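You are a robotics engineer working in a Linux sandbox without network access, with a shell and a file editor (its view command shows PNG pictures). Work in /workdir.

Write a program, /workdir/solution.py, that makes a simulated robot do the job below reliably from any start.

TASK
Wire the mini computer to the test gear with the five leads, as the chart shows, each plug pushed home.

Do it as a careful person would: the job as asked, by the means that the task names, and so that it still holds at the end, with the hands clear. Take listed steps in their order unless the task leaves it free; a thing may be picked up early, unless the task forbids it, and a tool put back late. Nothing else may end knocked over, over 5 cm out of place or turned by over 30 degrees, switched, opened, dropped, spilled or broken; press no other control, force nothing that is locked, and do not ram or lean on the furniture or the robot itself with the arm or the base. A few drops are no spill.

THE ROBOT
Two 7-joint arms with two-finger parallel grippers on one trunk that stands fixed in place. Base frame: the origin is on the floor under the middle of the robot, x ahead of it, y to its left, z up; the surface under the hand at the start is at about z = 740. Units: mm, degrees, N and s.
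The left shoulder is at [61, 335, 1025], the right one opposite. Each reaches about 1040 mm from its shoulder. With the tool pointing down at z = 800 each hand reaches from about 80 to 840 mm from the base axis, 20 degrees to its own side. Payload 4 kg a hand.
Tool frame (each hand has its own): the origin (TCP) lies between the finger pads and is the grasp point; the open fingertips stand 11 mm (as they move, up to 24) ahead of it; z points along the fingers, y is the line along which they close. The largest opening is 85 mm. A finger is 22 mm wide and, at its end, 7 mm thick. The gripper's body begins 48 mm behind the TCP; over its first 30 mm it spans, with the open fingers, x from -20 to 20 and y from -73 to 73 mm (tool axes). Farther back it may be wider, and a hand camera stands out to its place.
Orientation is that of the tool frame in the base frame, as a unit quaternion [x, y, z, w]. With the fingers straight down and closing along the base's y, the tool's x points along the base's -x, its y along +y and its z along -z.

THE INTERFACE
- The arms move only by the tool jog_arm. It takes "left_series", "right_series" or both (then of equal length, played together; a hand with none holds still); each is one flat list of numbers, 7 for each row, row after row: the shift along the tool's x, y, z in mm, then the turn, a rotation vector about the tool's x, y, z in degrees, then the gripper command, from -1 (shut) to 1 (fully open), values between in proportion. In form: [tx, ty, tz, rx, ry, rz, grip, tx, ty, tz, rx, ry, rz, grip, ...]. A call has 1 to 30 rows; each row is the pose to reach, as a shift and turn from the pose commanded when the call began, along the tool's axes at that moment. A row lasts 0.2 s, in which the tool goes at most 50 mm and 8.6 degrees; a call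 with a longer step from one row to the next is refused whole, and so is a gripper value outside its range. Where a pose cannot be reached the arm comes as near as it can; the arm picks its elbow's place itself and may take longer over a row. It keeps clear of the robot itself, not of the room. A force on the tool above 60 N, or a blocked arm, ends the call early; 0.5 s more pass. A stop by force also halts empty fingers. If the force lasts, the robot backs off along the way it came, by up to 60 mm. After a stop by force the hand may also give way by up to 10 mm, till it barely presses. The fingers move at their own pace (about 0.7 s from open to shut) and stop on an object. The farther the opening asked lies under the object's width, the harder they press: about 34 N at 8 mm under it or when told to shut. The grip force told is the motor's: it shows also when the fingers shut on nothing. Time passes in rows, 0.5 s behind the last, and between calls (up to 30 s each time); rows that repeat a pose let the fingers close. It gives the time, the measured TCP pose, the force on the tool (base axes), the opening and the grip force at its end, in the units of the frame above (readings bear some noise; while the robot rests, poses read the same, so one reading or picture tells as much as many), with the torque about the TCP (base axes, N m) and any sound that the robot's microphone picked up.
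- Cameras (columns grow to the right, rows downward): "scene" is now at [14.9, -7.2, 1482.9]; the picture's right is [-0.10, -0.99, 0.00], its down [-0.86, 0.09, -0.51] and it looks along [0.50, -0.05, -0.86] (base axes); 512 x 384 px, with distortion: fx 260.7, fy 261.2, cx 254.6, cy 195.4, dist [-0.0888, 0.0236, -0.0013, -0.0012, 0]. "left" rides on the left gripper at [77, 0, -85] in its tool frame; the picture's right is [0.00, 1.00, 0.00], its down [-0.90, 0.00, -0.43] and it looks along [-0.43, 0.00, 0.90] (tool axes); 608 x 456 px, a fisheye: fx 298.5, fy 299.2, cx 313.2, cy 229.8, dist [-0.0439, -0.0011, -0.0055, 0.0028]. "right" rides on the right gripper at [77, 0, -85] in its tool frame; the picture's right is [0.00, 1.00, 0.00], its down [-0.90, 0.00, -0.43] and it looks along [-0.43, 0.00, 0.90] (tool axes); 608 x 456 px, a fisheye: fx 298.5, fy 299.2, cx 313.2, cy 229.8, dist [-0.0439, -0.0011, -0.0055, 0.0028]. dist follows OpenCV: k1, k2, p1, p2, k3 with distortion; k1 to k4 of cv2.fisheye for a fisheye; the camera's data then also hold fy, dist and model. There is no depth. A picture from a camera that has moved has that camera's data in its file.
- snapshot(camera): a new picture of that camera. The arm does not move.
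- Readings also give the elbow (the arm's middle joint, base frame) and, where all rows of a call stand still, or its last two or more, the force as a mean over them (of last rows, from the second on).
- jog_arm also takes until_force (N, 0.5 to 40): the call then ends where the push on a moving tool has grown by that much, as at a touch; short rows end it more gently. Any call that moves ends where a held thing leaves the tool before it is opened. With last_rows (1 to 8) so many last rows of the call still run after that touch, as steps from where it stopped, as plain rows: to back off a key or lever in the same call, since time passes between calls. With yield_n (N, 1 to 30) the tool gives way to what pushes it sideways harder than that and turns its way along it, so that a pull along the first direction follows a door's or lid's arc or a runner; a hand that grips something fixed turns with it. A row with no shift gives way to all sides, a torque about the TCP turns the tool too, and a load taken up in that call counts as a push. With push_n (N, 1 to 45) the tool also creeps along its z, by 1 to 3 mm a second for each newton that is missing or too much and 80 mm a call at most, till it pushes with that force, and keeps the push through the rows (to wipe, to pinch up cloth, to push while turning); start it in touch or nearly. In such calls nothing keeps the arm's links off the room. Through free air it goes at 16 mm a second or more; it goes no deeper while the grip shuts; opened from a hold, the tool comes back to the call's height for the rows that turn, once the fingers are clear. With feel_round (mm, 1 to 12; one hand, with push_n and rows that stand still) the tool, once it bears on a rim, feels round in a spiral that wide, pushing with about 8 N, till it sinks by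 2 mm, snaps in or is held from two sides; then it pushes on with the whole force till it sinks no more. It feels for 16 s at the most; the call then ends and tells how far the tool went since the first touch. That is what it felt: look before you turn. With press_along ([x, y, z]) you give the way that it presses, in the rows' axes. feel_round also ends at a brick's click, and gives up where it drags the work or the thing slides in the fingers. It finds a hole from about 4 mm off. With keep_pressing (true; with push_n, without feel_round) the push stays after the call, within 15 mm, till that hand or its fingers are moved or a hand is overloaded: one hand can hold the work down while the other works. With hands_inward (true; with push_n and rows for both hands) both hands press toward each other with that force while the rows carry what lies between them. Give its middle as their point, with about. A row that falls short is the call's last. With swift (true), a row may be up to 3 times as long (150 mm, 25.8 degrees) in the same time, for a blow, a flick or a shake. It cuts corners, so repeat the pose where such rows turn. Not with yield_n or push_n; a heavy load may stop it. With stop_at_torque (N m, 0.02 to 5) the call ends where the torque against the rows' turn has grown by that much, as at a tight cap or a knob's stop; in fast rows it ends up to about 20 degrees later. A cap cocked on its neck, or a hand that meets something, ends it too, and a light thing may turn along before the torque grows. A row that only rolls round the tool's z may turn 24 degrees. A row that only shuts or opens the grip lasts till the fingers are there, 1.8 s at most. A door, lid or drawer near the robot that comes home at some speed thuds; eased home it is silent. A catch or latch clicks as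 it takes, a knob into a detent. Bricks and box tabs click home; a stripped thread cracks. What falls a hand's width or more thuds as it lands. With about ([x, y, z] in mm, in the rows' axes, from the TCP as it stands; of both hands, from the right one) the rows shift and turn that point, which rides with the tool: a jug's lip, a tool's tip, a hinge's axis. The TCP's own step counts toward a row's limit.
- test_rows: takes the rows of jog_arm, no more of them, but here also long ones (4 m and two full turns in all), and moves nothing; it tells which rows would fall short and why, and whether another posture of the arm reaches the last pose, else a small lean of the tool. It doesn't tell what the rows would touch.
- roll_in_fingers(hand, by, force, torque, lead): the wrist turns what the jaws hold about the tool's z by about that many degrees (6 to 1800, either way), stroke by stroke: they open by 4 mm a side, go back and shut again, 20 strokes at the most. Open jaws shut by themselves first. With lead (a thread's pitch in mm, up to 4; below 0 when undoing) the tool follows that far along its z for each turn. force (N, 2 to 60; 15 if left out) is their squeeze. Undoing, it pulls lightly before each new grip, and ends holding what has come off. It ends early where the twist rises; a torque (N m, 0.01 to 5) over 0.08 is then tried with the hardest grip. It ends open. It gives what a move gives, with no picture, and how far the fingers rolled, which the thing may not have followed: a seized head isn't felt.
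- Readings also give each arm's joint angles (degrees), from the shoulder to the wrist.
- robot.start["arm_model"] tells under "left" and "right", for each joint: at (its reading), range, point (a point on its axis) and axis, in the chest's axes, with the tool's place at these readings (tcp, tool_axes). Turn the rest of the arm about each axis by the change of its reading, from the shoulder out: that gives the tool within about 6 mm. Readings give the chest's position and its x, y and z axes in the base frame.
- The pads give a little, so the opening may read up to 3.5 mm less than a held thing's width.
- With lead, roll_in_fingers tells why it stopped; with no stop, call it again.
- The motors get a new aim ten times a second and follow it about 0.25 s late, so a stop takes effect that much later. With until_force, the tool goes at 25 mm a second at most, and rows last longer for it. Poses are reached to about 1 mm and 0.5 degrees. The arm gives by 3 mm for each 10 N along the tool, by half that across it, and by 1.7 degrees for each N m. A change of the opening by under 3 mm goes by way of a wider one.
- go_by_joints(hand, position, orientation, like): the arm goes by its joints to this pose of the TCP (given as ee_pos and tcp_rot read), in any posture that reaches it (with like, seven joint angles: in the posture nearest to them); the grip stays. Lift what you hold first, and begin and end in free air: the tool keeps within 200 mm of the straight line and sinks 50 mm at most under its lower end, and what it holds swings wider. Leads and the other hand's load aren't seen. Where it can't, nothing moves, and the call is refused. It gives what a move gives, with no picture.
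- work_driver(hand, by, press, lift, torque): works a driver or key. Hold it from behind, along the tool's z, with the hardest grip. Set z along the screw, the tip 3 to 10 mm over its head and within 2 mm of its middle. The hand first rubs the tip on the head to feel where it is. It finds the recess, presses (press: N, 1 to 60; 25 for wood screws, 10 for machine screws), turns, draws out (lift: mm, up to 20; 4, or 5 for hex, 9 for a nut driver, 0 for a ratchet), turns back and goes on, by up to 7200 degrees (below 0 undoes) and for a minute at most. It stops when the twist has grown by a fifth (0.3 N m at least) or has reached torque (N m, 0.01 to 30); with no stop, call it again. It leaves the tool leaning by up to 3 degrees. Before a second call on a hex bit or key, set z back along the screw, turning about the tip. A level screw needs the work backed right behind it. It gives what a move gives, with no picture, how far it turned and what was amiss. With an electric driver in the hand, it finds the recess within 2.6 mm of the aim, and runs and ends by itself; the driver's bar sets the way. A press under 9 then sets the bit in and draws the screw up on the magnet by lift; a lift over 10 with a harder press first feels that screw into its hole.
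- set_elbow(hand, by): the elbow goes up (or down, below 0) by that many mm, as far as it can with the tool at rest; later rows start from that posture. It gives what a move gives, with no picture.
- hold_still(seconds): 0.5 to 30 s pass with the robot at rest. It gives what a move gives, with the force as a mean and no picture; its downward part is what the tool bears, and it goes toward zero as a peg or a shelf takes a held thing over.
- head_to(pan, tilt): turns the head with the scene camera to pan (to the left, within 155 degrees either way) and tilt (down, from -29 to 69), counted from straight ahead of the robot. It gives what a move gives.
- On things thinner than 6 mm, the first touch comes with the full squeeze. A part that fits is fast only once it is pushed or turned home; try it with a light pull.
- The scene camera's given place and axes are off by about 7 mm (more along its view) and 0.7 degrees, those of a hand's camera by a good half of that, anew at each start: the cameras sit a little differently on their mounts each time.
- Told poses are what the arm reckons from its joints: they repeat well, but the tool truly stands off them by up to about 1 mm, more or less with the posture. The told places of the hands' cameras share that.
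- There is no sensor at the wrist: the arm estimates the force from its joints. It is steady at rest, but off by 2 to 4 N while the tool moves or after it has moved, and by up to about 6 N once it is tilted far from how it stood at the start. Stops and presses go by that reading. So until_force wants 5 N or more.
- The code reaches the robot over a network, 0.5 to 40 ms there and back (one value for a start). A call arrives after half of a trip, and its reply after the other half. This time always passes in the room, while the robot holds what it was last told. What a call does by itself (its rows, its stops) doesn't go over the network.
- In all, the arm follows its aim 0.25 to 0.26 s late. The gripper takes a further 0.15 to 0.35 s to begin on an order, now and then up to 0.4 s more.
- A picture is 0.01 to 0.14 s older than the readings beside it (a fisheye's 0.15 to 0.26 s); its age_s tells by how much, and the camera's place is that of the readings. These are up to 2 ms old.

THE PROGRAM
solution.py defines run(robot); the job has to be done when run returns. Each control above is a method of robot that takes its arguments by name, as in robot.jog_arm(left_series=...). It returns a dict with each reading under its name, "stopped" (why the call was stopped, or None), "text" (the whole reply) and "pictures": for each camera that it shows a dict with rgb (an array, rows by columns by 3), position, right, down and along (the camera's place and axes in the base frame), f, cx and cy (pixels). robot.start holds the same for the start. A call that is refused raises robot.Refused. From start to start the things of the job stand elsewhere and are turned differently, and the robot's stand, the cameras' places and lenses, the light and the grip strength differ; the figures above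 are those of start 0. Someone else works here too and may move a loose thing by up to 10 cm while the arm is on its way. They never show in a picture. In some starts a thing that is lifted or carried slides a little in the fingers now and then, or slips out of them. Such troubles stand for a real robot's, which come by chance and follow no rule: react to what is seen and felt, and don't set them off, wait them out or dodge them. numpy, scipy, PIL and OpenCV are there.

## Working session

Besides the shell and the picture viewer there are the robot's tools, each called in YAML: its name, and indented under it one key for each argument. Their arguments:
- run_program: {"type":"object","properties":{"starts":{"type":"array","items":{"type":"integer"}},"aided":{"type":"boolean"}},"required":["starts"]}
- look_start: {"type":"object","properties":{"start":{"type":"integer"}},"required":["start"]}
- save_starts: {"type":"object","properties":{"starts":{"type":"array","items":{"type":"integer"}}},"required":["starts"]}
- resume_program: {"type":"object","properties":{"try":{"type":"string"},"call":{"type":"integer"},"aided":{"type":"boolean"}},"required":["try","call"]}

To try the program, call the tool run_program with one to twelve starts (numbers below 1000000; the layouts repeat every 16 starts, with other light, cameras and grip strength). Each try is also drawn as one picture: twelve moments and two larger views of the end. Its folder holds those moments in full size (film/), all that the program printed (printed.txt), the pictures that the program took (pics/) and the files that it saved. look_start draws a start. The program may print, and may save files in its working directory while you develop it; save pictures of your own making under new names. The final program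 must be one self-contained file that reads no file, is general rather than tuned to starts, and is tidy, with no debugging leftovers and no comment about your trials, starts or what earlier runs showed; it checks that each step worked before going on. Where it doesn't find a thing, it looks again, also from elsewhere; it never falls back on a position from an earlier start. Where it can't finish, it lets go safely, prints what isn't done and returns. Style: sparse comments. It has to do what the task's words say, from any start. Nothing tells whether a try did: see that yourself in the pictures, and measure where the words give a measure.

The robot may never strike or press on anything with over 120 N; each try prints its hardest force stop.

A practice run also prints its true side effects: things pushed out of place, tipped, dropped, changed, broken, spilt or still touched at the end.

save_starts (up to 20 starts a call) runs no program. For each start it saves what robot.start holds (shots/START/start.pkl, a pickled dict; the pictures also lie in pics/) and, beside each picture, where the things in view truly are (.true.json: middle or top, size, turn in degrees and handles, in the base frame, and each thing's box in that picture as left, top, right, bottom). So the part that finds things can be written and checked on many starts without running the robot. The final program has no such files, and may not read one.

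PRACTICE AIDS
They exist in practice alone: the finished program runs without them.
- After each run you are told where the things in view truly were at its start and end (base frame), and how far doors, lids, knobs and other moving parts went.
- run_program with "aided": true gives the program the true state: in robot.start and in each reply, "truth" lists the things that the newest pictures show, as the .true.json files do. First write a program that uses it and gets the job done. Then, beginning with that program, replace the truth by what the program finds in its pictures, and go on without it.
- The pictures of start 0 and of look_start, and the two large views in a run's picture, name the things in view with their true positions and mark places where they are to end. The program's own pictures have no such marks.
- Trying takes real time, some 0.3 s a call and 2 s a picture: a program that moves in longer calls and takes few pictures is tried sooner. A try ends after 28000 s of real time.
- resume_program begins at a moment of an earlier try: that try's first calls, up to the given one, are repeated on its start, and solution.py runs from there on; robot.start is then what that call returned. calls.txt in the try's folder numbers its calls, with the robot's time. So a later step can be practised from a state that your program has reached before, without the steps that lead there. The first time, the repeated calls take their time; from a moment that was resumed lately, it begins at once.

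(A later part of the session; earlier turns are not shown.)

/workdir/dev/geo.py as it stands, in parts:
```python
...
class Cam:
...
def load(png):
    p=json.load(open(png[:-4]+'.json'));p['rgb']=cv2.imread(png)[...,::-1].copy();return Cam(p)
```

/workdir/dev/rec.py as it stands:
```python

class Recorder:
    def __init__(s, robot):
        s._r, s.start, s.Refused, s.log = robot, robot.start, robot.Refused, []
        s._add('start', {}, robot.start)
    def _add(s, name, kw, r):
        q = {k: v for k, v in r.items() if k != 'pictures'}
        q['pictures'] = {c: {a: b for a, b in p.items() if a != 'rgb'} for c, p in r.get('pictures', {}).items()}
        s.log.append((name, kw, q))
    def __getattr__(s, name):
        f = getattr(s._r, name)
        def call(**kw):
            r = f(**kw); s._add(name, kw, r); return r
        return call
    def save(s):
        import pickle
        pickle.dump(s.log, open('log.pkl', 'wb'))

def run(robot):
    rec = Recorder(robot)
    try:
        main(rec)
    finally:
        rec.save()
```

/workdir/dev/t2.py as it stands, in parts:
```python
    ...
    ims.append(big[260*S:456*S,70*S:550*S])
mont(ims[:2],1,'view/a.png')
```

run_program:
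  starts: [0,1,2,3]

```text
start 0: the program ran to its end; ended at 49 s after 42 calls; force stops 0; side effects: none; picture: runs/005_start0/film.png
truly, at the start (base frame, mm): black power lead middle [391.0, 178.0, 742.0]; black power plug middle [381.0, 303.0, 745.0], turned 1.0 degrees; black power plug middle [425.0, 304.0, 745.0], turned 1.0 degrees; purple video lead middle [223.0, 74.0, 742.0]; purple video plug middle [261.0, 197.0, 745.0], turned -27.0 degrees; purple video plug middle [300.0, 177.0, 745.0], turned -27.0 degrees; yellow network lead middle [376.0, -27.0, 742.0]; yellow network plug middle [425.0, 96.0, 746.0], turned -38.0 degrees; yellow network plug middle [459.0, 69.0, 746.0], turned -38.0 degrees; blue data lead middle [265.0, -195.0, 742.0]; blue data plug middle [251.0, -68.0, 744.0], turned -4.0 degrees; blue data plug middle [295.0, -70.0, 744.0], turned -4.0 degrees; green sound lead middle [394.0, -329.0, 742.0]; green sound plug middle [425.0, -202.0, 745.0], turned -23.0 degrees; green sound plug middle [466.0, -220.0, 745.0], turned -23.0 degrees; wiring chart middle [690.0, -105.0, 873.0], turned -90.0 degrees
truly, at the end (base frame, mm): black power lead middle [391.0, 178.0, 742.0]; black power plug middle [381.0, 303.0, 745.0], turned 1.0 degrees; black power plug middle [425.0, 304.0, 745.0], turned 1.0 degrees; purple video lead middle [223.0, 74.0, 742.0]; purple video plug middle [261.0, 197.0, 745.0], turned -27.0 degrees; purple video plug middle [300.0, 177.0, 745.0], turned -27.0 degrees; yellow network lead middle [376.0, -27.0, 742.0]; yellow network plug middle [425.0, 96.0, 746.0], turned -38.0 degrees; yellow network plug middle [459.0, 69.0, 746.0], turned -38.0 degrees; blue data lead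 middle [265.0, -195.0, 742.0]; blue data plug middle [251.0, -68.0, 744.0], turned -4.0 degrees; blue data plug middle [295.0, -70.0, 744.0], turned -4.0 degrees; green sound lead middle [394.0, -329.0, 742.0]; green sound plug middle [425.0, -202.0, 745.0], turned -23.0 degrees; green sound plug middle [466.0, -220.0, 745.0], turned -23.0 degrees; brown mailer left inner wall middle [445.0, -638.0, 741.0], turned to 0.0 degrees (shut 90.0, open 0.0)
truly, parts that move: brown mailer left inner wall turns from 90 (shut) to 0 (open) degrees: 0 at the start, 0 to 0 on the way, 0 at the end
0.0]"]
STOP None [375.2  41.5 857.9] [365.64688573  39.28690535 860.        ] ['time_s: 21.2', 'left hand out of reach, approached as far as the arm can: row 8 (row 8: joint 1 at its end (1 is at the shoulder); short by 10.0 mm and 7.0 degrees)', "left joints allow a turn about the tool's z of: [50.0, -300.0]"]
 t 21.2 p [375.2  41.5 857.9] cmd [375.2  41.5 857.9] F [0.8 1.4 1.4] M [-0.01, -0.06, -0.05] w 85.0 0.0 j [175.5, -66.1, 89.4, 109.6, 69.2, 82.4, 119.3] ['left hand out of reach, approached as far as the arm can: row 8 (row 8: joint 1 at its end (1 is at the shoulder); short by 10.0 mm and 7.0 degrees)', "left joints allow a turn about the tool's z of: [50.0, -300.0]"]
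 t 28.7 p [ 415.3 -390.4  979.9] cmd [ 415.6 -390.7  980. ] F [-0.6 -0.1  0. ] M [0.12, -0.03, -0.03] w 85.0 0.1 j [-63.7, 39.0, -88.0, 105.1, 40.2, 77.1, 145.6] ["right joints allow a turn about the tool's z of: [360.0, -60.0]"]
 t 30.5 p [ 435.1 -390.9  840.6] cmd [ 435.6 -390.7  840. ] F [-1.1  0.8 -0.7] M [0.15, -0.2, -0.19] w 85.0 0.1 j [-58.2, 41.1, -67.7, 128.9, 71.9, 39.1, 120.7] ["right joints allow a turn about the tool's z of: [360.0, -60.0]"]
 t 32.1 p [ 435.6 -290.3  840.5] cmd [ 435.6 -290.7  840. ] F [-0.9  0.4 -0.6] M [0.2, -0.25, -0.16] w 85.0 0.0 j [-37.7, 38.5, -64.5, 129.5, 73.1, 40.3, 101.2] ["right joints allow a turn about the tool's z of: [360.0, -80.0]"]
 t 33.7 p [ 435.4 -190.8  840. ] cmd [ 435.6 -190.7  840. ] F [-1.4 -0.8  0.9] M [0.25, -0.09, -0.13] w 85.0 0.2 j [-18.0, 40.4, -62.6, 124.6, 72.0, 46.1, 87.4] ["right joints allow a turn about the tool's z of: [360.0, -90.0]"]
 t 35.7 p [435.2 -20.8 840.3] cmd [435.6 -20.7 840. ] F [0.3 0.  0.1] M [0.11, 0.05, -0.09] w 85.0 0.0 j [10.1, 47.9, -58.6, 106.1, 67.4, 57.6, 79.0] ["right joints allow a turn about the tool's z of: [360.0, -100.0]"]
 t 37.3 p [395.3 -20.4 920.3] cmd [395.6 -20.7 920. ] F [-1.9 -0.1 -1.1] M [0.1, -0.17, -0.18] w 85.0 0.0 j [3.4, 47.2, -70.9, 93.9, 46.2, 73.4, 97.0] ["right joints allow a turn about the tool's z of: [360.0, -90.0]"]
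 t 39.9 p [ 364.8 -190.3  860.2] cmd [ 365.6 -190.7  860. ] F [-1.2 -0.2 -0.3] M [0.16, -0.19, -0.2] w 85.0 0.0 j [-25.8, 56.1, -87.4, 121.1, 61.1, 71.2, 150.3] ["right joints allow a turn about the tool's z of: [360.0, -40.0]"]
 t 43.9 p [ 365.3 -190.7  860.5] cmd [ 365.6 -190.7  860. ] F [-2.9 -0.5 -0.8] M [0.21, -0.37, -0.08] w 85.0 0.0 j [-20.1, 36.5, -64.3, 121.0, 44.1, 50.7, 59.5] ["right joints allow a turn about the tool's z of: [360.0, -150.0]"]

start 1: the program ran to its end; ended at 47 s after 42 calls; force stops 0; side effects: none; picture: runs/005_start1/film.png
truly, at the start (base frame, mm): black power lead middle [371.0, 395.0, 744.0]; black power plug middle [348.0, 524.0, 745.0], turned -17.0 degrees; black power plug middle [390.0, 511.0, 745.0], turned -17.0 degrees; purple video lead middle [302.0, 177.0, 742.0]; purple video plug middle [318.0, 305.0, 745.0], turned -17.0 degrees; purple video plug middle [360.0, 292.0, 745.0], turned -17.0 degrees; yellow network lead middle [433.0, 104.0, 742.0]; yellow network plug middle [473.0, 228.0, 746.0], turned -28.0 degrees; yellow network plug middle [512.0, 207.0, 746.0], turned -28.0 degrees; blue data lead middle [283.0, -54.0, 742.0]; blue data plug middle [305.0, 72.0, 744.0], turned -20.0 degrees; blue data plug middle [347.0, 57.0, 744.0], turned -20.0 degrees; green sound lead middle [445.0, -250.0, 742.0]; green sound plug middle [447.0, -119.0, 745.0], turned -11.0 degrees; green sound plug middle [490.0, -127.0, 745.0], turned -11.0 degrees; wiring chart middle [740.0, 45.0, 873.0], turned -90.0 degrees
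truly, at the end (base frame, mm): black power lead middle [371.0, 395.0, 744.0]; black power plug middle [348.0, 524.0, 745.0], turned -17.0 degrees; black power plug middle [390.0, 511.0, 745.0], turned -17.0 degrees; purple video lead middle [302.0, 177.0, 742.0]; purple video plug middle [318.0, 305.0, 745.0], turned -17.0 degrees; purple video plug middle [360.0, 292.0, 745.0], turned -17.0 degrees; yellow network lead middle [433.0, 104.0, 742.0]; yellow network plug middle [473.0, 228.0, 746.0], turned -28.0 degrees; yellow network plug middle [512.0, 207.0, 746.0], turned -28.0 degrees; blue data lead middle [283.0, -54.0, 742.0]; blue data plug middle [305.0, 72.0, 744.0], turned -20.0 degrees; blue data plug middle [347.0, 57.0, 744.0], turned -20.0 degrees; green sound lead middle [445.0, -250.0, 742.0]; green sound plug middle [447.0, -119.0, 745.0], turned -11.0 degrees; green sound plug middle [490.0, -127.0, 745.0], turned -11.0 degrees; brown mailer left front ear middle [406.0, -575.0, 741.0], turned to -0.0 degrees (shut 90.0, open 0.0)
truly, parts that move: brown mailer left inner wall turns from 90 (shut) to 0 (open) degrees: 0 at the start, 0 to 0 on the way, 0 at the end; brown mailer left front ear turns from 90 (shut) to 0 (open) degrees: -0 at the start, -0 to -0 on the way, -0 at the end
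8.5, 66.9, 40.7, 106.8] ["right joints allow a turn about the tool's z of: [310.0, -70.0]"]
 t 30.9 p [ 504.8 -132.9  839.7] cmd [ 505.2 -133.1  840. ] F [ 1.2 -2.3 -1. ] M [0.19, -0.07, 0.04] w 85.1 0.1 j [170.2, -43.0, 125.7, 111.6, 65.8, 46.6, 97.4] ["right joints allow a turn about the tool's z of: [280.0, -80.0]"]
 t 32.7 p [505.  -37.  839.9] cmd [505.2 -33.1 840. ] F [ 2.1 -0.4 -2.8] M [0.0, -0.01, -0.14] w 85.1 0.1 j [175.3, -72.8, 90.8, 101.2, 88.1, 87.2, 83.4] ['right hand out of reach, approached as far as the arm can: row 3 (row 3: joint 1 at its end (1 is at the shoulder); short by 4.0 mm and 0.0 degrees)', "right joints allow a turn about the tool's z of: [260.0, -90.0]"]
STOP None [506.6 -36.5 840.5] [505.15571888 136.86081764 840.        ] ['time_s: 33.5', 'right hand out of reach, approached as far as the arm can: row 1 (row 1: joint 1 at its end (1 is at the shoulder); short by 34.0 mm and 0.0 degrees)', "right joints allow a turn about the tool's z of: [260.0, -90.0]"]
 t 33.5 p [506.6 -36.5 840.5] cmd [506.6 -36.5 840.5] F [ 0.7 -0.6  0.7] M [0.12, -0.07, -0.13] w 85.1 0.1 j [175.4, -72.7, 90.9, 100.9, 88.0, 87.2, 83.6] ['right hand out of reach, approached as far as the arm can: row 1 (row 1: joint 1 at its end (1 is at the shoulder); short by 34.0 mm and 0.0 degrees)', "right joints allow a turn about the tool's z of: [260.0, -90.0]"]
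STOP None [506.7 -36.6 841.6] [465.15571888 136.86081764 920.        ] ['time_s: 34.3', 'right hand out of reach, approached as far as the arm can: row 1 (row 1: joint 1 at its end (1 is at the shoulder); short by 39.0 mm and 3.0 degrees)', "right joints allow a turn about the tool's z of: [260.0, -90.0]"]
 t 34.3 p [506.7 -36.6 841.6] cmd [506.7 -36.6 841.6] F [ 0.5  0.2 -1.6] M [-0.05, -0.11, -0.09] w 85.1 0.0 j [175.4, -72.5, 90.9, 100.8, 87.9, 87.3, 83.2] ['right hand out of reach, approached as far as the arm can: row 1 (row 1: joint 1 at its end (1 is at the shoulder); short by 39.0 mm and 3.0 degrees)', "right joints allow a turn about the tool's z of: [260.0, -90.0]"]
 t 37.2 p [436.8 -33.6 860.5] cmd [435.2 -33.1 860. ] F [ 1.2 -0.5 -2.7] M [-0.07, 0.01, -0.08] w 85.1 0.0 j [175.5, -68.1, 91.8, 97.2, 68.4, 85.4, 148.2] ["right joints allow a turn about the tool's z of: [0.0, 0.0]"]
 t 41.3 p [436.8 -33.4 860.3] cmd [435.2 -33.1 860. ] F [ 1.7 -3.2 -0.7] M [0.49, 0.01, -0.09] w 85.1 0.0 j [175.4, -65.7, 94.6, 97.6, 66.6, 82.3, 39.1] ["right joints allow a turn about the tool's z of: [0.0, 0.0]"]

start 2: the program ran to its end; ended at 54 s after 42 calls; force stops 0; side effects: none; picture: runs/005_start2/film.png
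truly, at the start (base frame, mm): black power lead middle [414.0, 176.0, 742.0]; black power plug middle [349.0, 287.0, 745.0], turned 21.0 degrees; black power plug middle [390.0, 302.0, 745.0], turned 20.0 degrees; purple video lead middle [237.0, 100.0, 742.0]; purple video plug middle [250.0, 228.0, 745.0], turned -16.0 degrees; purple video plug middle [293.0, 216.0, 745.0], turned -16.0 degrees; yellow network lead middle [443.0, -75.0, 742.0]; yellow network plug middle [400.0, 55.0, 746.0], turned 9.0 degrees; yellow network plug middle [446.0, 48.0, 746.0], turned 14.0 degrees; blue data lead middle [352.0, -193.0, 743.0]; blue data plug middle [261.0, -103.0, 744.0], turned 37.0 degrees; blue data plug middle [296.0, -77.0, 744.0], turned 31.0 degrees; green sound lead middle [428.0, -266.0, 744.0]; green sound plug middle [410.0, -139.0, 745.0], turned -2.0 degrees; green sound plug middle [438.0, -135.0, 746.0], turned 6.0 degrees; wiring chart middle [686.0, -59.0, 873.0], turned -90.0 degrees
truly, at the end (base frame, mm): black power lead middle [414.0, 176.0, 742.0]; black power plug middle [349.0, 287.0, 745.0], turned 21.0 degrees; black power plug middle [390.0, 302.0, 745.0], turned 20.0 degrees; purple video lead middle [237.0, 100.0, 742.0]; purple video plug middle [250.0, 228.0, 745.0], turned -16.0 degrees; purple video plug middle [293.0, 216.0, 745.0], turned -16.0 degrees; yellow network lead middle [443.0, -75.0, 742.0]; yellow network plug middle [400.0, 55.0, 746.0], turned 9.0 degrees; yellow network plug middle [446.0, 48.0, 746.0], turned 14.0 degrees; blue data lead middle [352.0, -193.0, 743.0]; blue data plug middle [261.0, -103.0, 744.0], turned 37.0 degrees; blue data plug middle [296.0, -77.0, 744.0], turned 31.0 degrees;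 green sound lead middle [428.0, -266.0, 744.0]; green sound plug middle [410.0, -139.0, 745.0], turned -2.0 degrees; green sound plug middle [438.0, -135.0, 746.0], turned 6.0 degrees; brown mailer left inner wall middle [445.0, -588.0, 741.0], turned to 0.0 degrees (shut 90.0, open 0.0)
truly, parts that move: brown mailer left inner wall turns from 90 (shut) to 0 (open) degrees: 0 at the start, 0 to 0 on the way, 0 at the end
.6, 91.2, 111.1, 84.6, 85.4, 72.9] ['left hand out of reach, approached as far as the arm can: row 1 (row 1: joint 1 at its end (1 is at the shoulder); short by 36.0 mm and 5.0 degrees)', "left joints allow a turn about the tool's z of: [100.0, -250.0]"]
 t 22.9 p [375.   95.5 859.9] cmd [374.8  95.2 860. ] F [0.7 0.9 0.5] M [0.14, 0.08, -0.07] w 85.1 0.0 j [166.8, -63.3, 89.6, 114.1, 65.1, 79.4, 21.5] ["left joints allow a turn about the tool's z of: [160.0, -220.0]"]
 t 26.9 p [374.9  95.3 859.9] cmd [374.8  95.2 860. ] F [ 0.7 -0.3  1.3] M [0.08, 0.12, -0.15] w 85.1 0.1 j [169.1, -76.3, 76.9, 113.9, 72.0, 95.7, 124.6] ["left joints allow a turn about the tool's z of: [50.0, -330.0]"]
 t 34.0 p [ 424.9 -334.7  979.9] cmd [ 424.8 -334.8  980. ] F [-1.  -1.6 -1.4] M [0.08, 0.11, 0.28] w 85.1 0.0 j [-54.0, 37.3, -85.1, 104.3, 38.5, 75.7, 139.1] ["right joints allow a turn about the tool's z of: [360.0, -70.0]"]
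 t 35.7 p [ 444.8 -334.6  840.2] cmd [ 444.8 -334.8  840. ] F [-1.5 -1.4  0. ] M [0.36, -0.16, 0.06] w 85.1 0.1 j [-45.4, 38.4, -63.2, 128.5, 71.5, 37.5, 111.4] ["right joints allow a turn about the tool's z of: [360.0, -70.0]"]
 t 37.3 p [ 444.6 -234.3  840. ] cmd [ 444.8 -234.8  840. ] F [-0.1 -1.6  0. ] M [0.2, 0.01, 0.23] w 85.1 0.1 j [-25.1, 38.2, -60.3, 126.1, 71.2, 41.2, 95.3] ["right joints allow a turn about the tool's z of: [360.0, -90.0]"]
 t 38.8 p [ 444.5 -134.4  839.6] cmd [ 444.8 -134.8  840. ] F [ 0.1 -2.5 -1. ] M [0.47, -0.02, 0.2] w 85.1 0.1 j [-7.0, 41.6, -58.6, 118.6, 69.2, 47.9, 85.4] ["right joints allow a turn about the tool's z of: [360.0, -90.0]"]
 t 40.8 p [445.1  35.4 840.1] cmd [444.8  35.2 840. ] F [-0.3 -1.9  0.6] M [0.29, 0.07, 0.26] w 85.1 0.1 j [18.1, 50.6, -55.2, 96.6, 64.9, 60.3, 81.6] ["right joints allow a turn about the tool's z of: [360.0, -100.0]"]
 t 42.3 p [404.9  35.5 920.4] cmd [404.8  35.2 920. ] F [ 0.4 -1.2 -0.1] M [0.45, 0.32, 0.11] w 85.1 0.1 j [12.6, 49.6, -66.4, 84.6, 46.0, 75.7, 97.5] ["right joints allow a turn about the tool's z of: [360.0, -90.0]"]
 t 45.0 p [ 374.8 -135.   859.7] cmd [ 374.8 -134.8  860. ] F [-0.7  0.  -1.8] M [0.02, 0.14, -0.01] w 85.1 0.0 j [-15.6, 55.7, -82.9, 114.8, 60.1, 70.9, 148.1] ["right joints allow a turn about the tool's z of: [360.0, -40.0]"]
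 t 49.0 p [ 374.8 -134.7  860. ] cmd [ 374.8 -134.8  860. ] F [ 0.  -2.4 -1. ] M [0.33, 0.08, 0.14] w 85.1 0.0 j [-8.0, 37.3, -58.4, 115.1, 41.5, 51.4, 56.8] ["right joints allow a turn about the tool's z of: [340.0, -150.0]"]

start 3: the program ran to its end; ended at 56 s after 42 calls; force stops 0; side effects: none; picture: runs/005_start3/film.png
truly, at the start (base frame, mm): black power lead middle [451.0, 282.0, 742.0]; black power plug middle [403.0, 394.0, 745.0], turned 27.0 degrees; black power plug middle [442.0, 413.0, 745.0], turned 27.0 degrees; purple video lead middle [309.0, 133.0, 742.0]; purple video plug middle [250.0, 247.0, 745.0], turned 18.0 degrees; purple video plug middle [292.0, 260.0, 745.0], turned 18.0 degrees; yellow network lead middle [448.0, -82.0, 742.0]; yellow network plug middle [396.0, 29.0, 746.0], turned 29.0 degrees; yellow network plug middle [434.0, 51.0, 746.0], turned 29.0 degrees; blue data lead middle [270.0, -203.0, 742.0]; blue data plug middle [272.0, -74.0, 744.0], turned -11.0 degrees; blue data plug middle [315.0, -83.0, 744.0], turned -11.0 degrees; green sound lead middle [324.0, -272.0, 742.0]; green sound plug middle [370.0, -149.0, 745.0], turned -30.0 degrees; green sound plug middle [408.0, -171.0, 745.0], turned -30.0 degrees; wiring chart middle [692.0, -74.0, 873.0], turned -89.0 degrees
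truly, at the end (base frame, mm): black power lead middle [451.0, 282.0, 742.0]; black power plug middle [403.0, 394.0, 745.0], turned 27.0 degrees; black power plug middle [442.0, 413.0, 745.0], turned 27.0 degrees; purple video lead middle [309.0, 133.0, 742.0]; purple video plug middle [250.0, 247.0, 745.0], turned 18.0 degrees; purple video plug middle [292.0, 260.0, 745.0], turned 18.0 degrees; yellow network lead middle [448.0, -82.0, 742.0]; yellow network plug middle [396.0, 29.0, 746.0], turned 29.0 degrees; yellow network plug middle [434.0, 51.0, 746.0], turned 29.0 degrees; blue data lead middle [270.0, -203.0, 742.0]; blue data plug middle [272.0, -74.0, 744.0], turned -11.0 degrees; blue data plug middle [315.0, -83.0, 744.0], turned -11.0 degrees; green sound lead middle [324.0, -272.0, 742.0]; green sound plug middle [370.0, -149.0, 745.0], turned -30.0 degrees; green sound plug middle [408.0, -171.0, 745.0], turned -30.0 degrees; brown mailer left inner wall middle [445.0, -588.0, 741.0], turned to 0.0 degrees (shut 90.0, open 0.0)
truly, parts that move: brown mailer left inner wall turns from 90 (shut) to 0 (open) degrees: 0 at the start, 0 to 0 on the way, 0 at the end
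-333.1  839.9] cmd [ 445.8 -333.   840. ] F [-2.4  1.1 -1.3] M [-0.1, -0.45, 0.1] w 85.1 0.1 j [133.2, -34.0, 121.4, 131.3, 69.2, 31.2, 115.7] ["right joints allow a turn about the tool's z of: [360.0, -70.0]"]
 t 40.2 p [ 445.9 -233.1  840.4] cmd [ 445.8 -233.   840. ] F [-1.1 -0.5 -1.8] M [0.09, -0.4, 0.06] w 85.1 0.0 j [153.8, -34.0, 124.2, 128.6, 69.2, 35.4, 98.9] ["right joints allow a turn about the tool's z of: [300.0, -80.0]"]
 t 41.7 p [ 445.9 -133.1  839.7] cmd [ 445.8 -133.   840. ] F [-1.6  1.8 -0.9] M [-0.25, -0.41, 0.06] w 85.1 0.1 j [171.0, -38.8, 124.0, 121.0, 68.2, 43.9, 87.8] ["right joints allow a turn about the tool's z of: [260.0, -90.0]"]
STOP None [445.7 -49.2 840.1] [445.78491484  36.97907543 840.        ] ['time_s: 43.4', 'right hand out of reach, approached as far as the arm can: row 3 (row 3: joint 1 at its end (1 is at the shoulder); short by 19.0 mm and 0.0 degrees)', "right joints allow a turn about the tool's z of: [250.0, -100.0]"]
 t 43.4 p [445.7 -49.2 840.1] cmd [445.7 -49.2 840.1] F [-1.9  2.9 -2.3] M [-0.31, -0.44, 0.03] w 85.1 0.1 j [175.3, -68.3, 92.1, 111.7, 85.0, 84.3, 73.1] ['right hand out of reach, approached as far as the arm can: row 3 (row 3: joint 1 at its end (1 is at the shoulder); short by 19.0 mm and 0.0 degrees)', "right joints allow a turn about the tool's z of: [250.0, -100.0]"]
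STOP None [445.8 -48.5 841.7] [405.78491484  36.97907543 920.        ] ['time_s: 44.1', 'right hand out of reach, approached as far as the arm can: row 1 (row 1: joint 1 at its end (1 is at the shoulder); short by 29.0 mm and 3.0 degrees)', "right joints allow a turn about the tool's z of: [250.0, -100.0]"]
 t 44.1 p [445.8 -48.5 841.7] cmd [445.8 -48.5 841.7] F [-0.5  1.1 -1.2] M [-0.14, -0.32, 0.14] w 85.1 0.1 j [175.4, -70.4, 89.7, 111.1, 85.6, 87.3, 73.4] ['right hand out of reach, approached as far as the arm can: row 1 (row 1: joint 1 at its end (1 is at the shoulder); short by 29.0 mm and 3.0 degrees)', "right joints allow a turn about the tool's z of: [250.0, -100.0]"]
 t 46.9 p [ 375.6 -133.2  860. ] cmd [ 375.8 -133.   860. ] F [-0.4  2.2 -2.4] M [-0.2, -0.02, 0.11] w 85.1 0.1 j [163.1, -75.4, 76.3, 117.8, 70.7, 94.6, 136.1] ["right joints allow a turn about the tool's z of: [350.0, -40.0]"]
 t 50.8 p [ 375.8 -132.9  860.2] cmd [ 375.8 -133.   860. ] F [-1.2  1.9 -1.2] M [-0.22, -0.22, 0.17] w 85.1 0.1 j [160.5, -59.7, 91.0, 118.0, 63.3, 75.3, 34.9] ["right joints allow a turn about the tool's z of: [240.0, -150.0]"]
```

```bash
ls /workdir/runs
```

```text
002_start15
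003_start0
004_start0
005_start0
005_start1
005_start2
005_start3
```

```bash
cd /workdir && cat > dev/t3.py <<'E'
import sys,glob,pickle;sys.path.insert(0,'dev')
from geo import *
np.set_printoptions(precision=2,suppress=True,linewidth=200)
def fk(m,q):
    R=np.eye(3);t=np.zeros(3)
    for a,p,d in zip(m['axis'],m['point'],np.radians(np.array(q)-m['at'])):
        Q=Rot.from_rotvec(np.array(a)/np.linalg.norm(a)*d).as_matrix();p=np.array(p)
        t=t+R@(p-Q@p);R=R@Q
    return R@m['tcp']+t,R@np.array(m['tool_axes']).T
for s in (0,1):
    log=pickle.load(open(f'runs/005_start{s}/log.pkl','rb'))
    am=log[0][2]['arm_model'];last=None
    for n,kw,r in log:
        if 'left_ee_pos' in r: last=r
        for h,p in r['pictures'].items():
            if h=='scene':continue
            R=Rot.from_quat(last[h+'_tcp_rot']).as_matrix();c=Cam(p)
            P,Q=fk(am[h],last[h+'_joint angles'])
            print(s,h,R.T@(c.pos-last[h+'_ee_pos']),Rot.from_matrix(R.T@c.R).as_rotvec(degrees=True),'fk',P+last['chest position']-last[h+'_ee_pos'],Rot.from_matrix(R.T@Q).as_rotvec(degrees=True), list(r.keys()) if n=='snapshot' and h=='x' else '')
print(log[-3][2].keys())
for s in range(16):
    st=pickle.load(open(f'shots/{s}/start.pkl','rb'));print(s,st['left_joint angles'],st['right_joint angles'])
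for h in am:
    m=am[h];print(h,fk(m,[0]*7))
E
python3 dev/t3.py
```

```text
0 right [ 75.93   0.   -85.45] [-19.86 -19.9   88.46] fk [-0.61 -0.65 -0.53] [ 0.07  0.17 -0.02] 
0 left [ 77.3  -0.7 -83.1] [-19.86 -19.95  88.5 ] fk [ 0.26 -0.67  0.12] [ 0.09 -0.01  0.07] 
0 left [ 77.57  -0.45 -83.15] [-19.98 -19.98  88.38] fk [-0.12  0.88 -0.02] [-0.08 -0.02 -0.15] 
0 left [ 77.43  -0.38 -83.37] [-19.78 -19.95  88.37] fk [0.22 0.15 0.11] [ 0.08  0.06 -0.05] 
0 left [ 77.34  -0.47 -83.34] [-19.88 -19.98  88.46] fk [0.82 0.5  0.04] [-0.05 -0.05  0.02] 
0 left [ 77.41  -0.52 -83.46] [-19.87 -19.91  88.48] fk [0.44 0.16 0.25] [-0.04  0.03 -0.04] 
0 left [ 77.66  -0.7  -82.91] [-19.91 -19.9   88.41] fk [ 0.32  0.43 -0.1 ] [-0.09  0.03 -0.11] 
0 left [ 77.5   -0.5  -83.49] [-19.9  -19.94  88.43] fk [ 0.19  0.71 -0.02] [-0.09  0.02 -0.13] 
0 left [ 77.93  -0.56 -83.31] [-19.96 -20.    88.51] fk [-0.19  0.69 -0.26] [-0.12 -0.05  0.08] 
0 left [ 76.52  -0.63 -83.57] [-19.83 -19.94  88.36] fk [-0.23 -0.29 -0.25] [ 0.08  0.12 -0.01] 
0 right [ 76.2   -0.37 -85.6 ] [-19.95 -19.91  88.42] fk [-0.14  0.22  0.09] [-0.09  0.02 -0.03] 
0 right [ 75.95  -0.25 -85.16] [-19.95 -19.92  88.47] fk [-0.22 -0.02 -0.06] [-0.02 -0.   -0.02] 
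0 right [ 75.73  -0.24 -85.09] [-19.89 -19.86  88.42] fk [-0.3   0.07 -0.02] [-0.02  0.08 -0.1 ] 
0 right [ 76.07  -0.35 -85.08] [-19.95 -19.93  88.47] fk [ 0.47 -0.41  0.27] [ 0.01 -0.1   0.03] 
0 right [ 76.09  -0.05 -85.4 ] [-19.99 -19.92  88.49] fk [-0.09  0.54  0.23] [-0.11 -0.05 -0.04] 
0 right [ 76.04   0.15 -85.6 ] [-19.95 -20.01  88.51] fk [ 0.4  -0.25 -0.11] [-0.01 -0.09  0.09] 
0 right [ 76.52  -0.7  -85.33] [-20.06 -19.93  88.46] fk [-0.1  -0.34 -0.35] [-0.1  -0.01  0.05] 
0 right [ 76.06   0.61 -85.4 ] [-19.87 -20.02  88.41] fk [0.17 0.05 0.19] [ 0.   -0.02  0.04] 
1 right [ 77.2   0.5 -85.5] [-20.07 -19.92  88.36] fk [-0.01  0.26  0.06] [-0.04 -0.06  0.01] 
1 left [ 76.1    0.25 -83.2 ] [-20.04 -19.92  88.32] fk [-0.02  0.28 -0.1 ] [-0.    0.   -0.07] 
1 left [ 76.1    0.05 -83.3 ] [-20.03 -19.9   88.33] fk [ 0.07  0.08 -0.22] [-0.    0.07 -0.02] 
1 left [ 76.48   0.23 -82.92] [-20.07 -19.94  88.41] fk [ 0.14  0.22 -0.3 ] [-0.01 -0.    0.05] 
1 left [ 76.83  -0.04 -82.83] [-20.13 -19.99  88.34] fk [ 0.53 -0.09  0.22] [-0.01 -0.17 -0.03] 
1 left [ 76.71  -0.04 -82.9 ] [-20.11 -19.98  88.35] fk [ 0.35 -0.19 -0.3 ] [ 0.04 -0.08 -0.06] 
1 left [ 76.48   0.16 -82.96] [-20.09 -20.01  88.36] fk [ 0.61 -0.16  0.38] [ 0.04 -0.13 -0.02] 
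1 left [ 76.54   0.03 -83.12] [-19.99 -19.89  88.35] fk [ 0.46 -0.69  0.43] [ 0.04 -0.01  0.  ] 
1 left [ 76.53   0.29 -82.73] [-20.14 -19.93  88.41] fk [ 0.26  0.09 -0.01] [-0.08 -0.12  0.04] 
1 left [ 76.51   0.36 -83.13] [-19.97 -19.95  88.34] fk [ 0.1  -0.21 -0.09] [ 0.05 -0.05 -0.09] 
1 right [ 77.1   0.7 -85.1] [-20.05 -19.91  88.34] fk [-0.2  -0.89 -0.6 ] [0.08 0.08 0.01] 
1 right [ 76.78   0.73 -85.58] [-19.97 -19.91  88.37] fk [0.02 0.27 0.11] [ 0.06  0.03 -0.05] 
1 right [ 77.04   0.92 -85.76] [-19.98 -19.95  88.4 ] fk [-0.01 -0.01  0.09] [0.07 0.   0.03] 
1 right [ 76.96   0.35 -85.22] [-20.08 -19.9   88.34] fk [0.34 0.28 0.11] [-0.03 -0.05 -0.07] 
1 right [ 76.98   0.75 -85.83] [-20.01 -19.91  88.34] fk [-0.21  0.19  0.07] [ 0.05  0.06 -0.06] 
1 right [ 76.89   0.6  -85.81] [-20.08 -19.88  88.38] fk [ 0.41 -0.27  0.48] [-0.   -0.06  0.  ] 
1 right [ 76.72   0.89 -85.38] [-20.02 -20.05  88.41] fk [-0.33  0.21 -0.23] [-0.03  0.02  0.02] 
1 right [ 77.5    0.07 -85.37] [-20.03 -19.95  88.36] fk [-0.21 -0.1  -0.15] [ 0.05 -0.1  -0.03] 
dict_keys(['stopped', 'text', 'taken', 'pictures'])
0 [5.8, 22.0, -33.5, 84.9, 12.2, 76.7, 139.9] [-37.5, 34.3, -74.2, 92.1, 33.5, 79.5, 139.5]
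1 [28.8, 25.3, 52.6, 89.2, -20.5, 75.7, -153.7] [22.3, 22.0, -15.9, 70.7, 5.9, 88.0, 142.7]
2 [1.3, 17.9, -35.7, 76.8, 10.3, 88.5, 144.1] [-19.5, 31.5, -55.5, 85.1, 26.2, 77.2, 142.1]
3 [-7.3, 21.7, -49.6, 81.6, 16.5, 84.2, 138.0] [-25.9, 18.0, -61.8, 89.1, 16.0, 82.4, 143.1]
4 [19.6, 23.3, -20.3, 75.9, 8.0, 82.1, 140.5] [29.7, 29.2, 58.5, 82.0, -24.9, 82.5, -151.3]
5 [-3.6, 20.7, -42.7, 85.4, 14.1, 79.4, 140.1] [-36.7, 33.8, -80.6, 80.4, 33.3, 92.8, 139.7]
6 [-4.7, 11.1, -30.7, 87.2, 5.7, 83.2, 153.8] [-15.7, 15.5, -49.4, 84.3, 11.8, 85.4, 146.4]
7 [3.6, 18.3, -31.9, 83.8, 9.7, 80.4, 144.2] [-27.8, 16.9, -62.5, 87.9, 15.0, 84.2, 144.7]
8 [11.9, 33.3, -25.6, 68.6, 13.9, 81.0, 144.2] [-27.9, 29.9, -66.0, 79.9, 27.1, 87.2, 143.6]
9 [-7.0, 17.4, -41.7, 87.3, 11.7, 79.7, 144.5] [-14.7, 32.4, -53.1, 81.7, 25.9, 78.7, 140.9]
10 [0.4, 15.1, -32.0, 80.5, 7.9, 86.6, 148.2] [-25.7, 29.6, -62.3, 81.3, 26.1, 84.5, 144.1]
11 [9.1, 16.5, -24.2, 77.1, 6.7, 87.8, 147.4] [-32.2, 34.2, -74.8, 83.2, 32.9, 87.2, 138.6]
12 [-18.4, 22.2, -42.6, 84.3, 15.0, 79.4, 155.2] [-10.4, 30.7, -47.1, 78.9, 22.3, 79.8, 143.4]
13 [-14.7, 32.4, -55.9, 76.9, 26.4, 84.1, 140.5] [-14.8, 31.2, -52.4, 80.6, 24.6, 80.1, 142.3]
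14 [122.7, -43.6, 75.7, 96.3, 42.2, 95.1, 132.5] [5.2, 18.7, -32.2, 77.1, 9.8, 87.0, 143.6]
15 [10.5, 35.2, -30.4, 67.8, 17.2, 81.3, 141.2] [-46.7, 38.0, -88.3, 92.2, 38.1, 87.1, 136.5]
left (array([  59.99,  328.67, 1044.68]), array([[-1., -0.,  0.],
       [ 0., -1., -0.],
       [ 0., -0.,  1.]]))
right (array([  60.07, -328.66, 1044.68]), array([[-1., -0.,  0.],
       [ 0., -1., -0.],
       [ 0., -0.,  1.]]))
```

```bash
cd /workdir && cat > dev/t4.py <<'E'
import sys,glob,pickle;sys.path.insert(0,'dev')
from geo import *
fs=sorted(glob.glob('runs/005_start3/pics/*_left.png'))
A=np.array([cv2.imread(f).astype(np.float32) for f in fs])
g=A.mean(3)
im=np.sort(g,0)[-2:].mean(0)
S=4
big=cv2.resize((255*(im/255)**0.6).astype(np.uint8),None,fx=S,fy=S,interpolation=cv2.INTER_CUBIC)
big=cv2.cvtColor(big,cv2.COLOR_GRAY2BGR)
for x in range(80,550,10):
    cv2.line(big,(int((x+.5)*S),260*S),(int((x+.5)*S),260*S+(20 if x%50 else 800)),(0,0,255),1)
    if x%50==0: cv2.putText(big,str(x),(x*S+3,260*S+40),0,0.6,(0,0,255),1)
for y in range(270,456,10):
    cv2.line(big,(70*S,int((y+.5)*S)),(70*S+(20 if y%50 else 2000),int((y+.5)*S)),(0,0,255),1)
    if y%50==0: cv2.putText(big,str(y),(70*S+22,y*S),0,0.6,(0,0,255),1)
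cv2.imwrite('view/a.png',big[260*S:456*S,70*S:550*S])
E
python3 dev/t4.py
```

```text
(no output)
```

View /workdir/view/a.png

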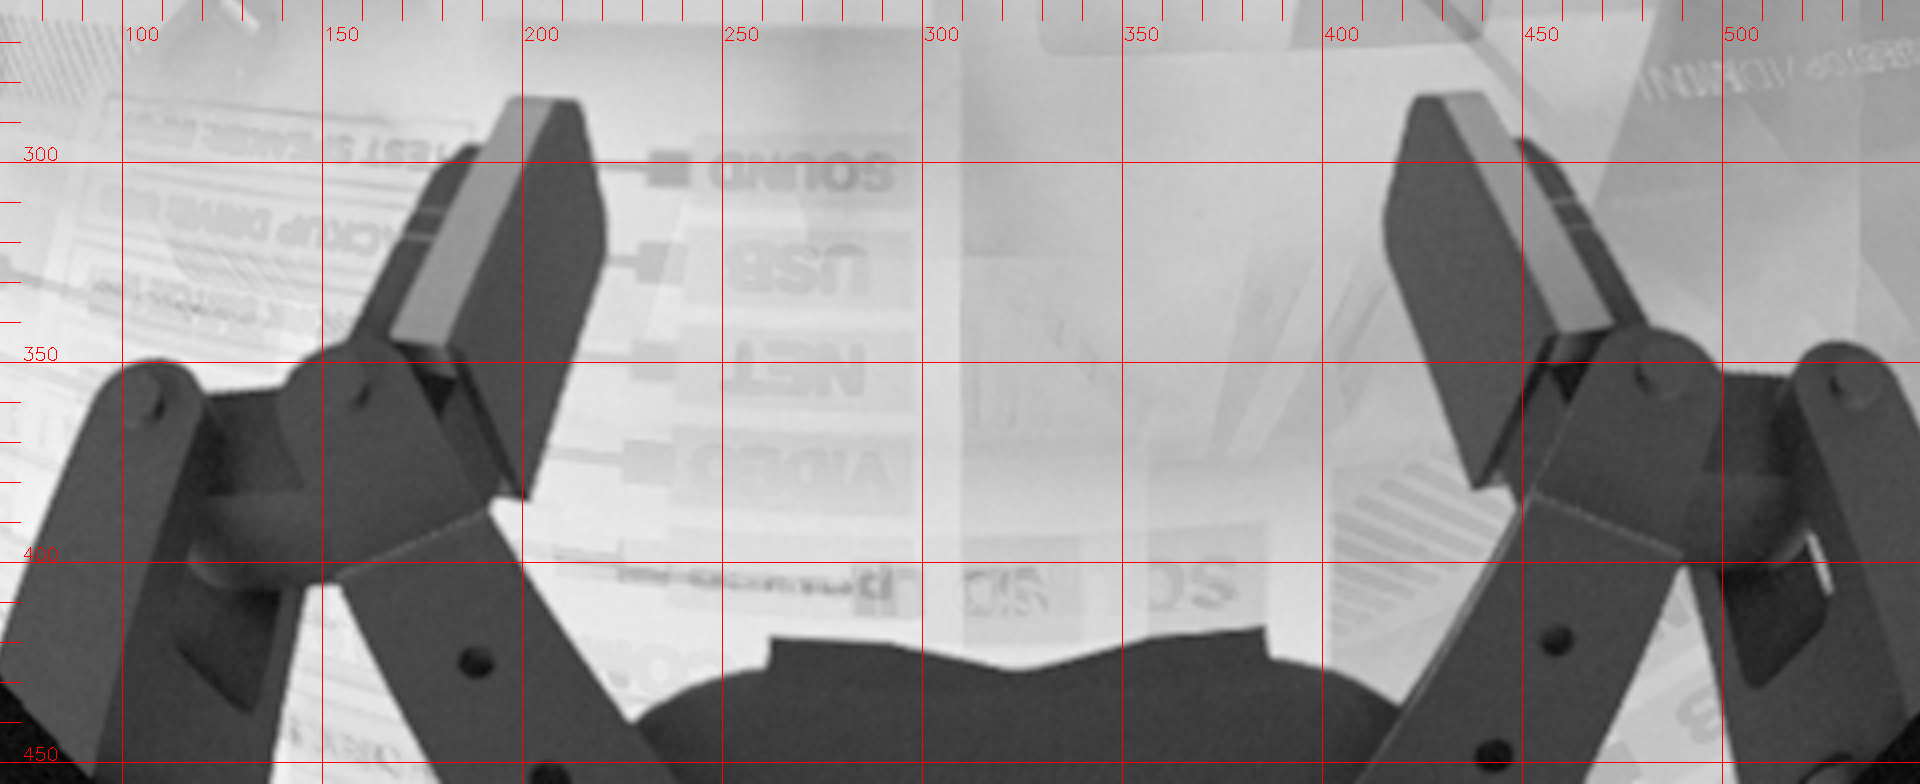

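```bash
cd /workdir && cat > dev/p1_core.py <<'E'
"""Wire the mini computer to the test gear with five leads."""
import cv2
import numpy as np
from scipy import ndimage
from scipy.optimize import least_squares
from scipy.spatial.transform import Rotation

TABLE = 740.0
UP = np.array([0.0, 0.0, 1.0])


def turn(vector):
    return Rotation.from_rotvec(vector, degrees=True).as_matrix()


def turn_between(a, b):
    """Rotation vector (degrees, in a's axes) that takes frame a to frame b."""
    return Rotation.from_matrix(a.T @ b).as_rotvec(degrees=True)


def frame(yaw, pitch=0.0, roll=0.0):
    """Axes of a plug: x to its nose, z up; pitch lifts the nose."""
    return turn([0, 0, yaw]) @ turn([0, -pitch, 0]) @ turn([roll, 0, 0])


def tool(yaw, tilt=0.0, roll=0.0):
    """Hand pointing down, its camera behind the heading; tilt leans the fingertips forward."""
    return frame(yaw, 0, roll) @ turn([0, -tilt, 0]) @ np.diag([-1.0, 1.0, -1.0])


def wrap(angle):
    return (angle + 180.0) % 360.0 - 180.0


def heading(v):
    return float(np.degrees(np.arctan2(v[1], v[0])))


def unit(v):
    return v / (np.linalg.norm(v, axis=-1, keepdims=True) + 1e-12)


class Camera:
    def __init__(self, picture):
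        self.rgb = picture['rgb']
        self.pos = np.array(picture['position'], float)
        u, _, vt = np.linalg.svd(np.array([picture['right'], picture['down'], picture['along']], float).T)
        self.R = u @ vt
        self.f = np.array([picture['f'], picture.get('fy', picture['f'])])
        self.c = np.array([picture['cx'], picture['cy']])
        self.k = np.array(picture['dist'], float)
        self.fisheye = picture['model'] == 'fisheye'

    def pixels(self, q):
        """Pixels of points given in the camera's own axes."""
        k = self.k
        if self.fisheye:
            r = np.hypot(q[..., 0], q[..., 1]) + 1e-9
            t = np.minimum(np.arctan2(r, q[..., 2]), 1.5)
            s = t * t
            return q[..., :2] * (t * (1 + s * (k[0] + s * (k[1] + s * (k[2] + s * k[3])))) / r)[..., None] * self.f + self.c
        z = np.maximum(q[..., 2], 1.0)
        x, y = q[..., 0] / z, q[..., 1] / z
        s = x * x + y * y
        g = 1 + s * (k[0] + s * (k[1] + s * k[4]))
        return np.stack([x * g + 2 * k[2] * x * y + k[3] * (s + 2 * x * x),
                         y * g + k[2] * (s + 2 * y * y) + 2 * k[3] * x * y], -1) * self.f + self.c

    def project(self, points):
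        return self.pixels((np.asarray(points, float) - self.pos) @ self.R)

    def sample(self, points, image=None):
        """Picture values at a 2-D grid of points in space."""
        px = self.project(points).astype(np.float32)
        image = self.rgb if image is None else image
        return cv2.remap(image, px[..., 0], px[..., 1], cv2.INTER_LINEAR)


class Chain:
    """Kinematics of one arm."""

    def __init__(self, start, side):
        model = start['arm_model'][side]
        axes, origin = np.array(start['chest axes']).T, np.array(start['chest position'])
        self.at = np.array(model['at'])
        self.low, self.high = np.array(model['range']).T
        self.point = np.array(model['point']) @ axes.T + origin
        self.axis = unit(np.array(model['axis']) @ axes.T)
        self.tcp = axes @ model['tcp'] + origin
        self.tool = axes @ np.array(model['tool_axes']).T
        self.cross = np.array([np.cross(a, -np.eye(3)) for a in self.axis])

    def forward(self, q):
        R, t, points, axes = np.eye(3), np.zeros(3), [], []
        for a, p, K, d in zip(self.axis, self.point, self.cross, np.radians(q - self.at)):
            points.append(R @ p + t)
            axes.append(R @ a)
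            Q = np.eye(3) + np.sin(d) * K + (1 - np.cos(d)) * K @ K
            t, R = t + R @ (p - Q @ p), R @ Q
        return R @ self.tcp + t, R @ self.tool, np.array(points), np.array(axes)

    def solve(self, p, R, q, rest, steps=40):
        """Joint angles for a pose, starting at q and drawn toward the posture rest; None if out of reach."""
        q = np.array(q, float)
        for i in range(steps + 12):
            tcp, axes_now, points, axes = self.forward(q)
            miss = np.r_[(p - tcp) / 300, axes_now @ np.radians(turn_between(axes_now, R))]
            if i >= steps and np.linalg.norm(miss) < 3e-3:
                return q
            J = np.vstack([np.cross(axes, tcp - points).T / 300, axes.T])
            inverse = J.T @ np.linalg.inv(J @ J.T + 1e-3 * np.eye(6))
            dq = np.degrees(inverse @ miss)
            if i < steps:
                pull = 0.15 * (rest - q) + np.maximum(self.low + 25 - q, 0) - np.maximum(q - self.high + 25, 0)
                pull[3] = 0
                dq += pull - inverse @ (J @ pull)
            q = np.clip(q + dq / max(1.0, np.abs(dq).max() / 25), self.low + 2, self.high - 2)
        return None
E
cat > dev/m_t.py <<'E'

def main(robot):
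    out=open('out.txt','w')
    for side,sg in (('left',1),('right',-1)):
        ch=Chain(robot.start,side)
        q0=np.array(robot.start[side+'_joint angles'])
        rest=np.array([-20,35,-60,110,50,60,90.]) if side=='left' else np.array([-20,35,-60,110,-130,-60,-40.])
        p=np.array([400,sg*350,1060.]);R=tool(0 if side=='left' else 20)
        q=ch.solve(p,R,rest,rest)
        try:
            r=robot.go_by_joints(hand=side,position=p.tolist(),orientation=Rotation.from_matrix(R).as_quat().tolist(),like=q.tolist())
            print(side,q.round(),r['time_s'],r[side+'_joint angles'],r[side+'_ee_pos'],[l for l in r['text'].split('\n') if not l.startswith(('left_','right_','chest','head','time_s'))])
        except robot.Refused as e: print('refused',e)
E
cat dev/p1_core.py dev/m_t.py dev/rec.py > solution.py
```

```text
(no output)
```

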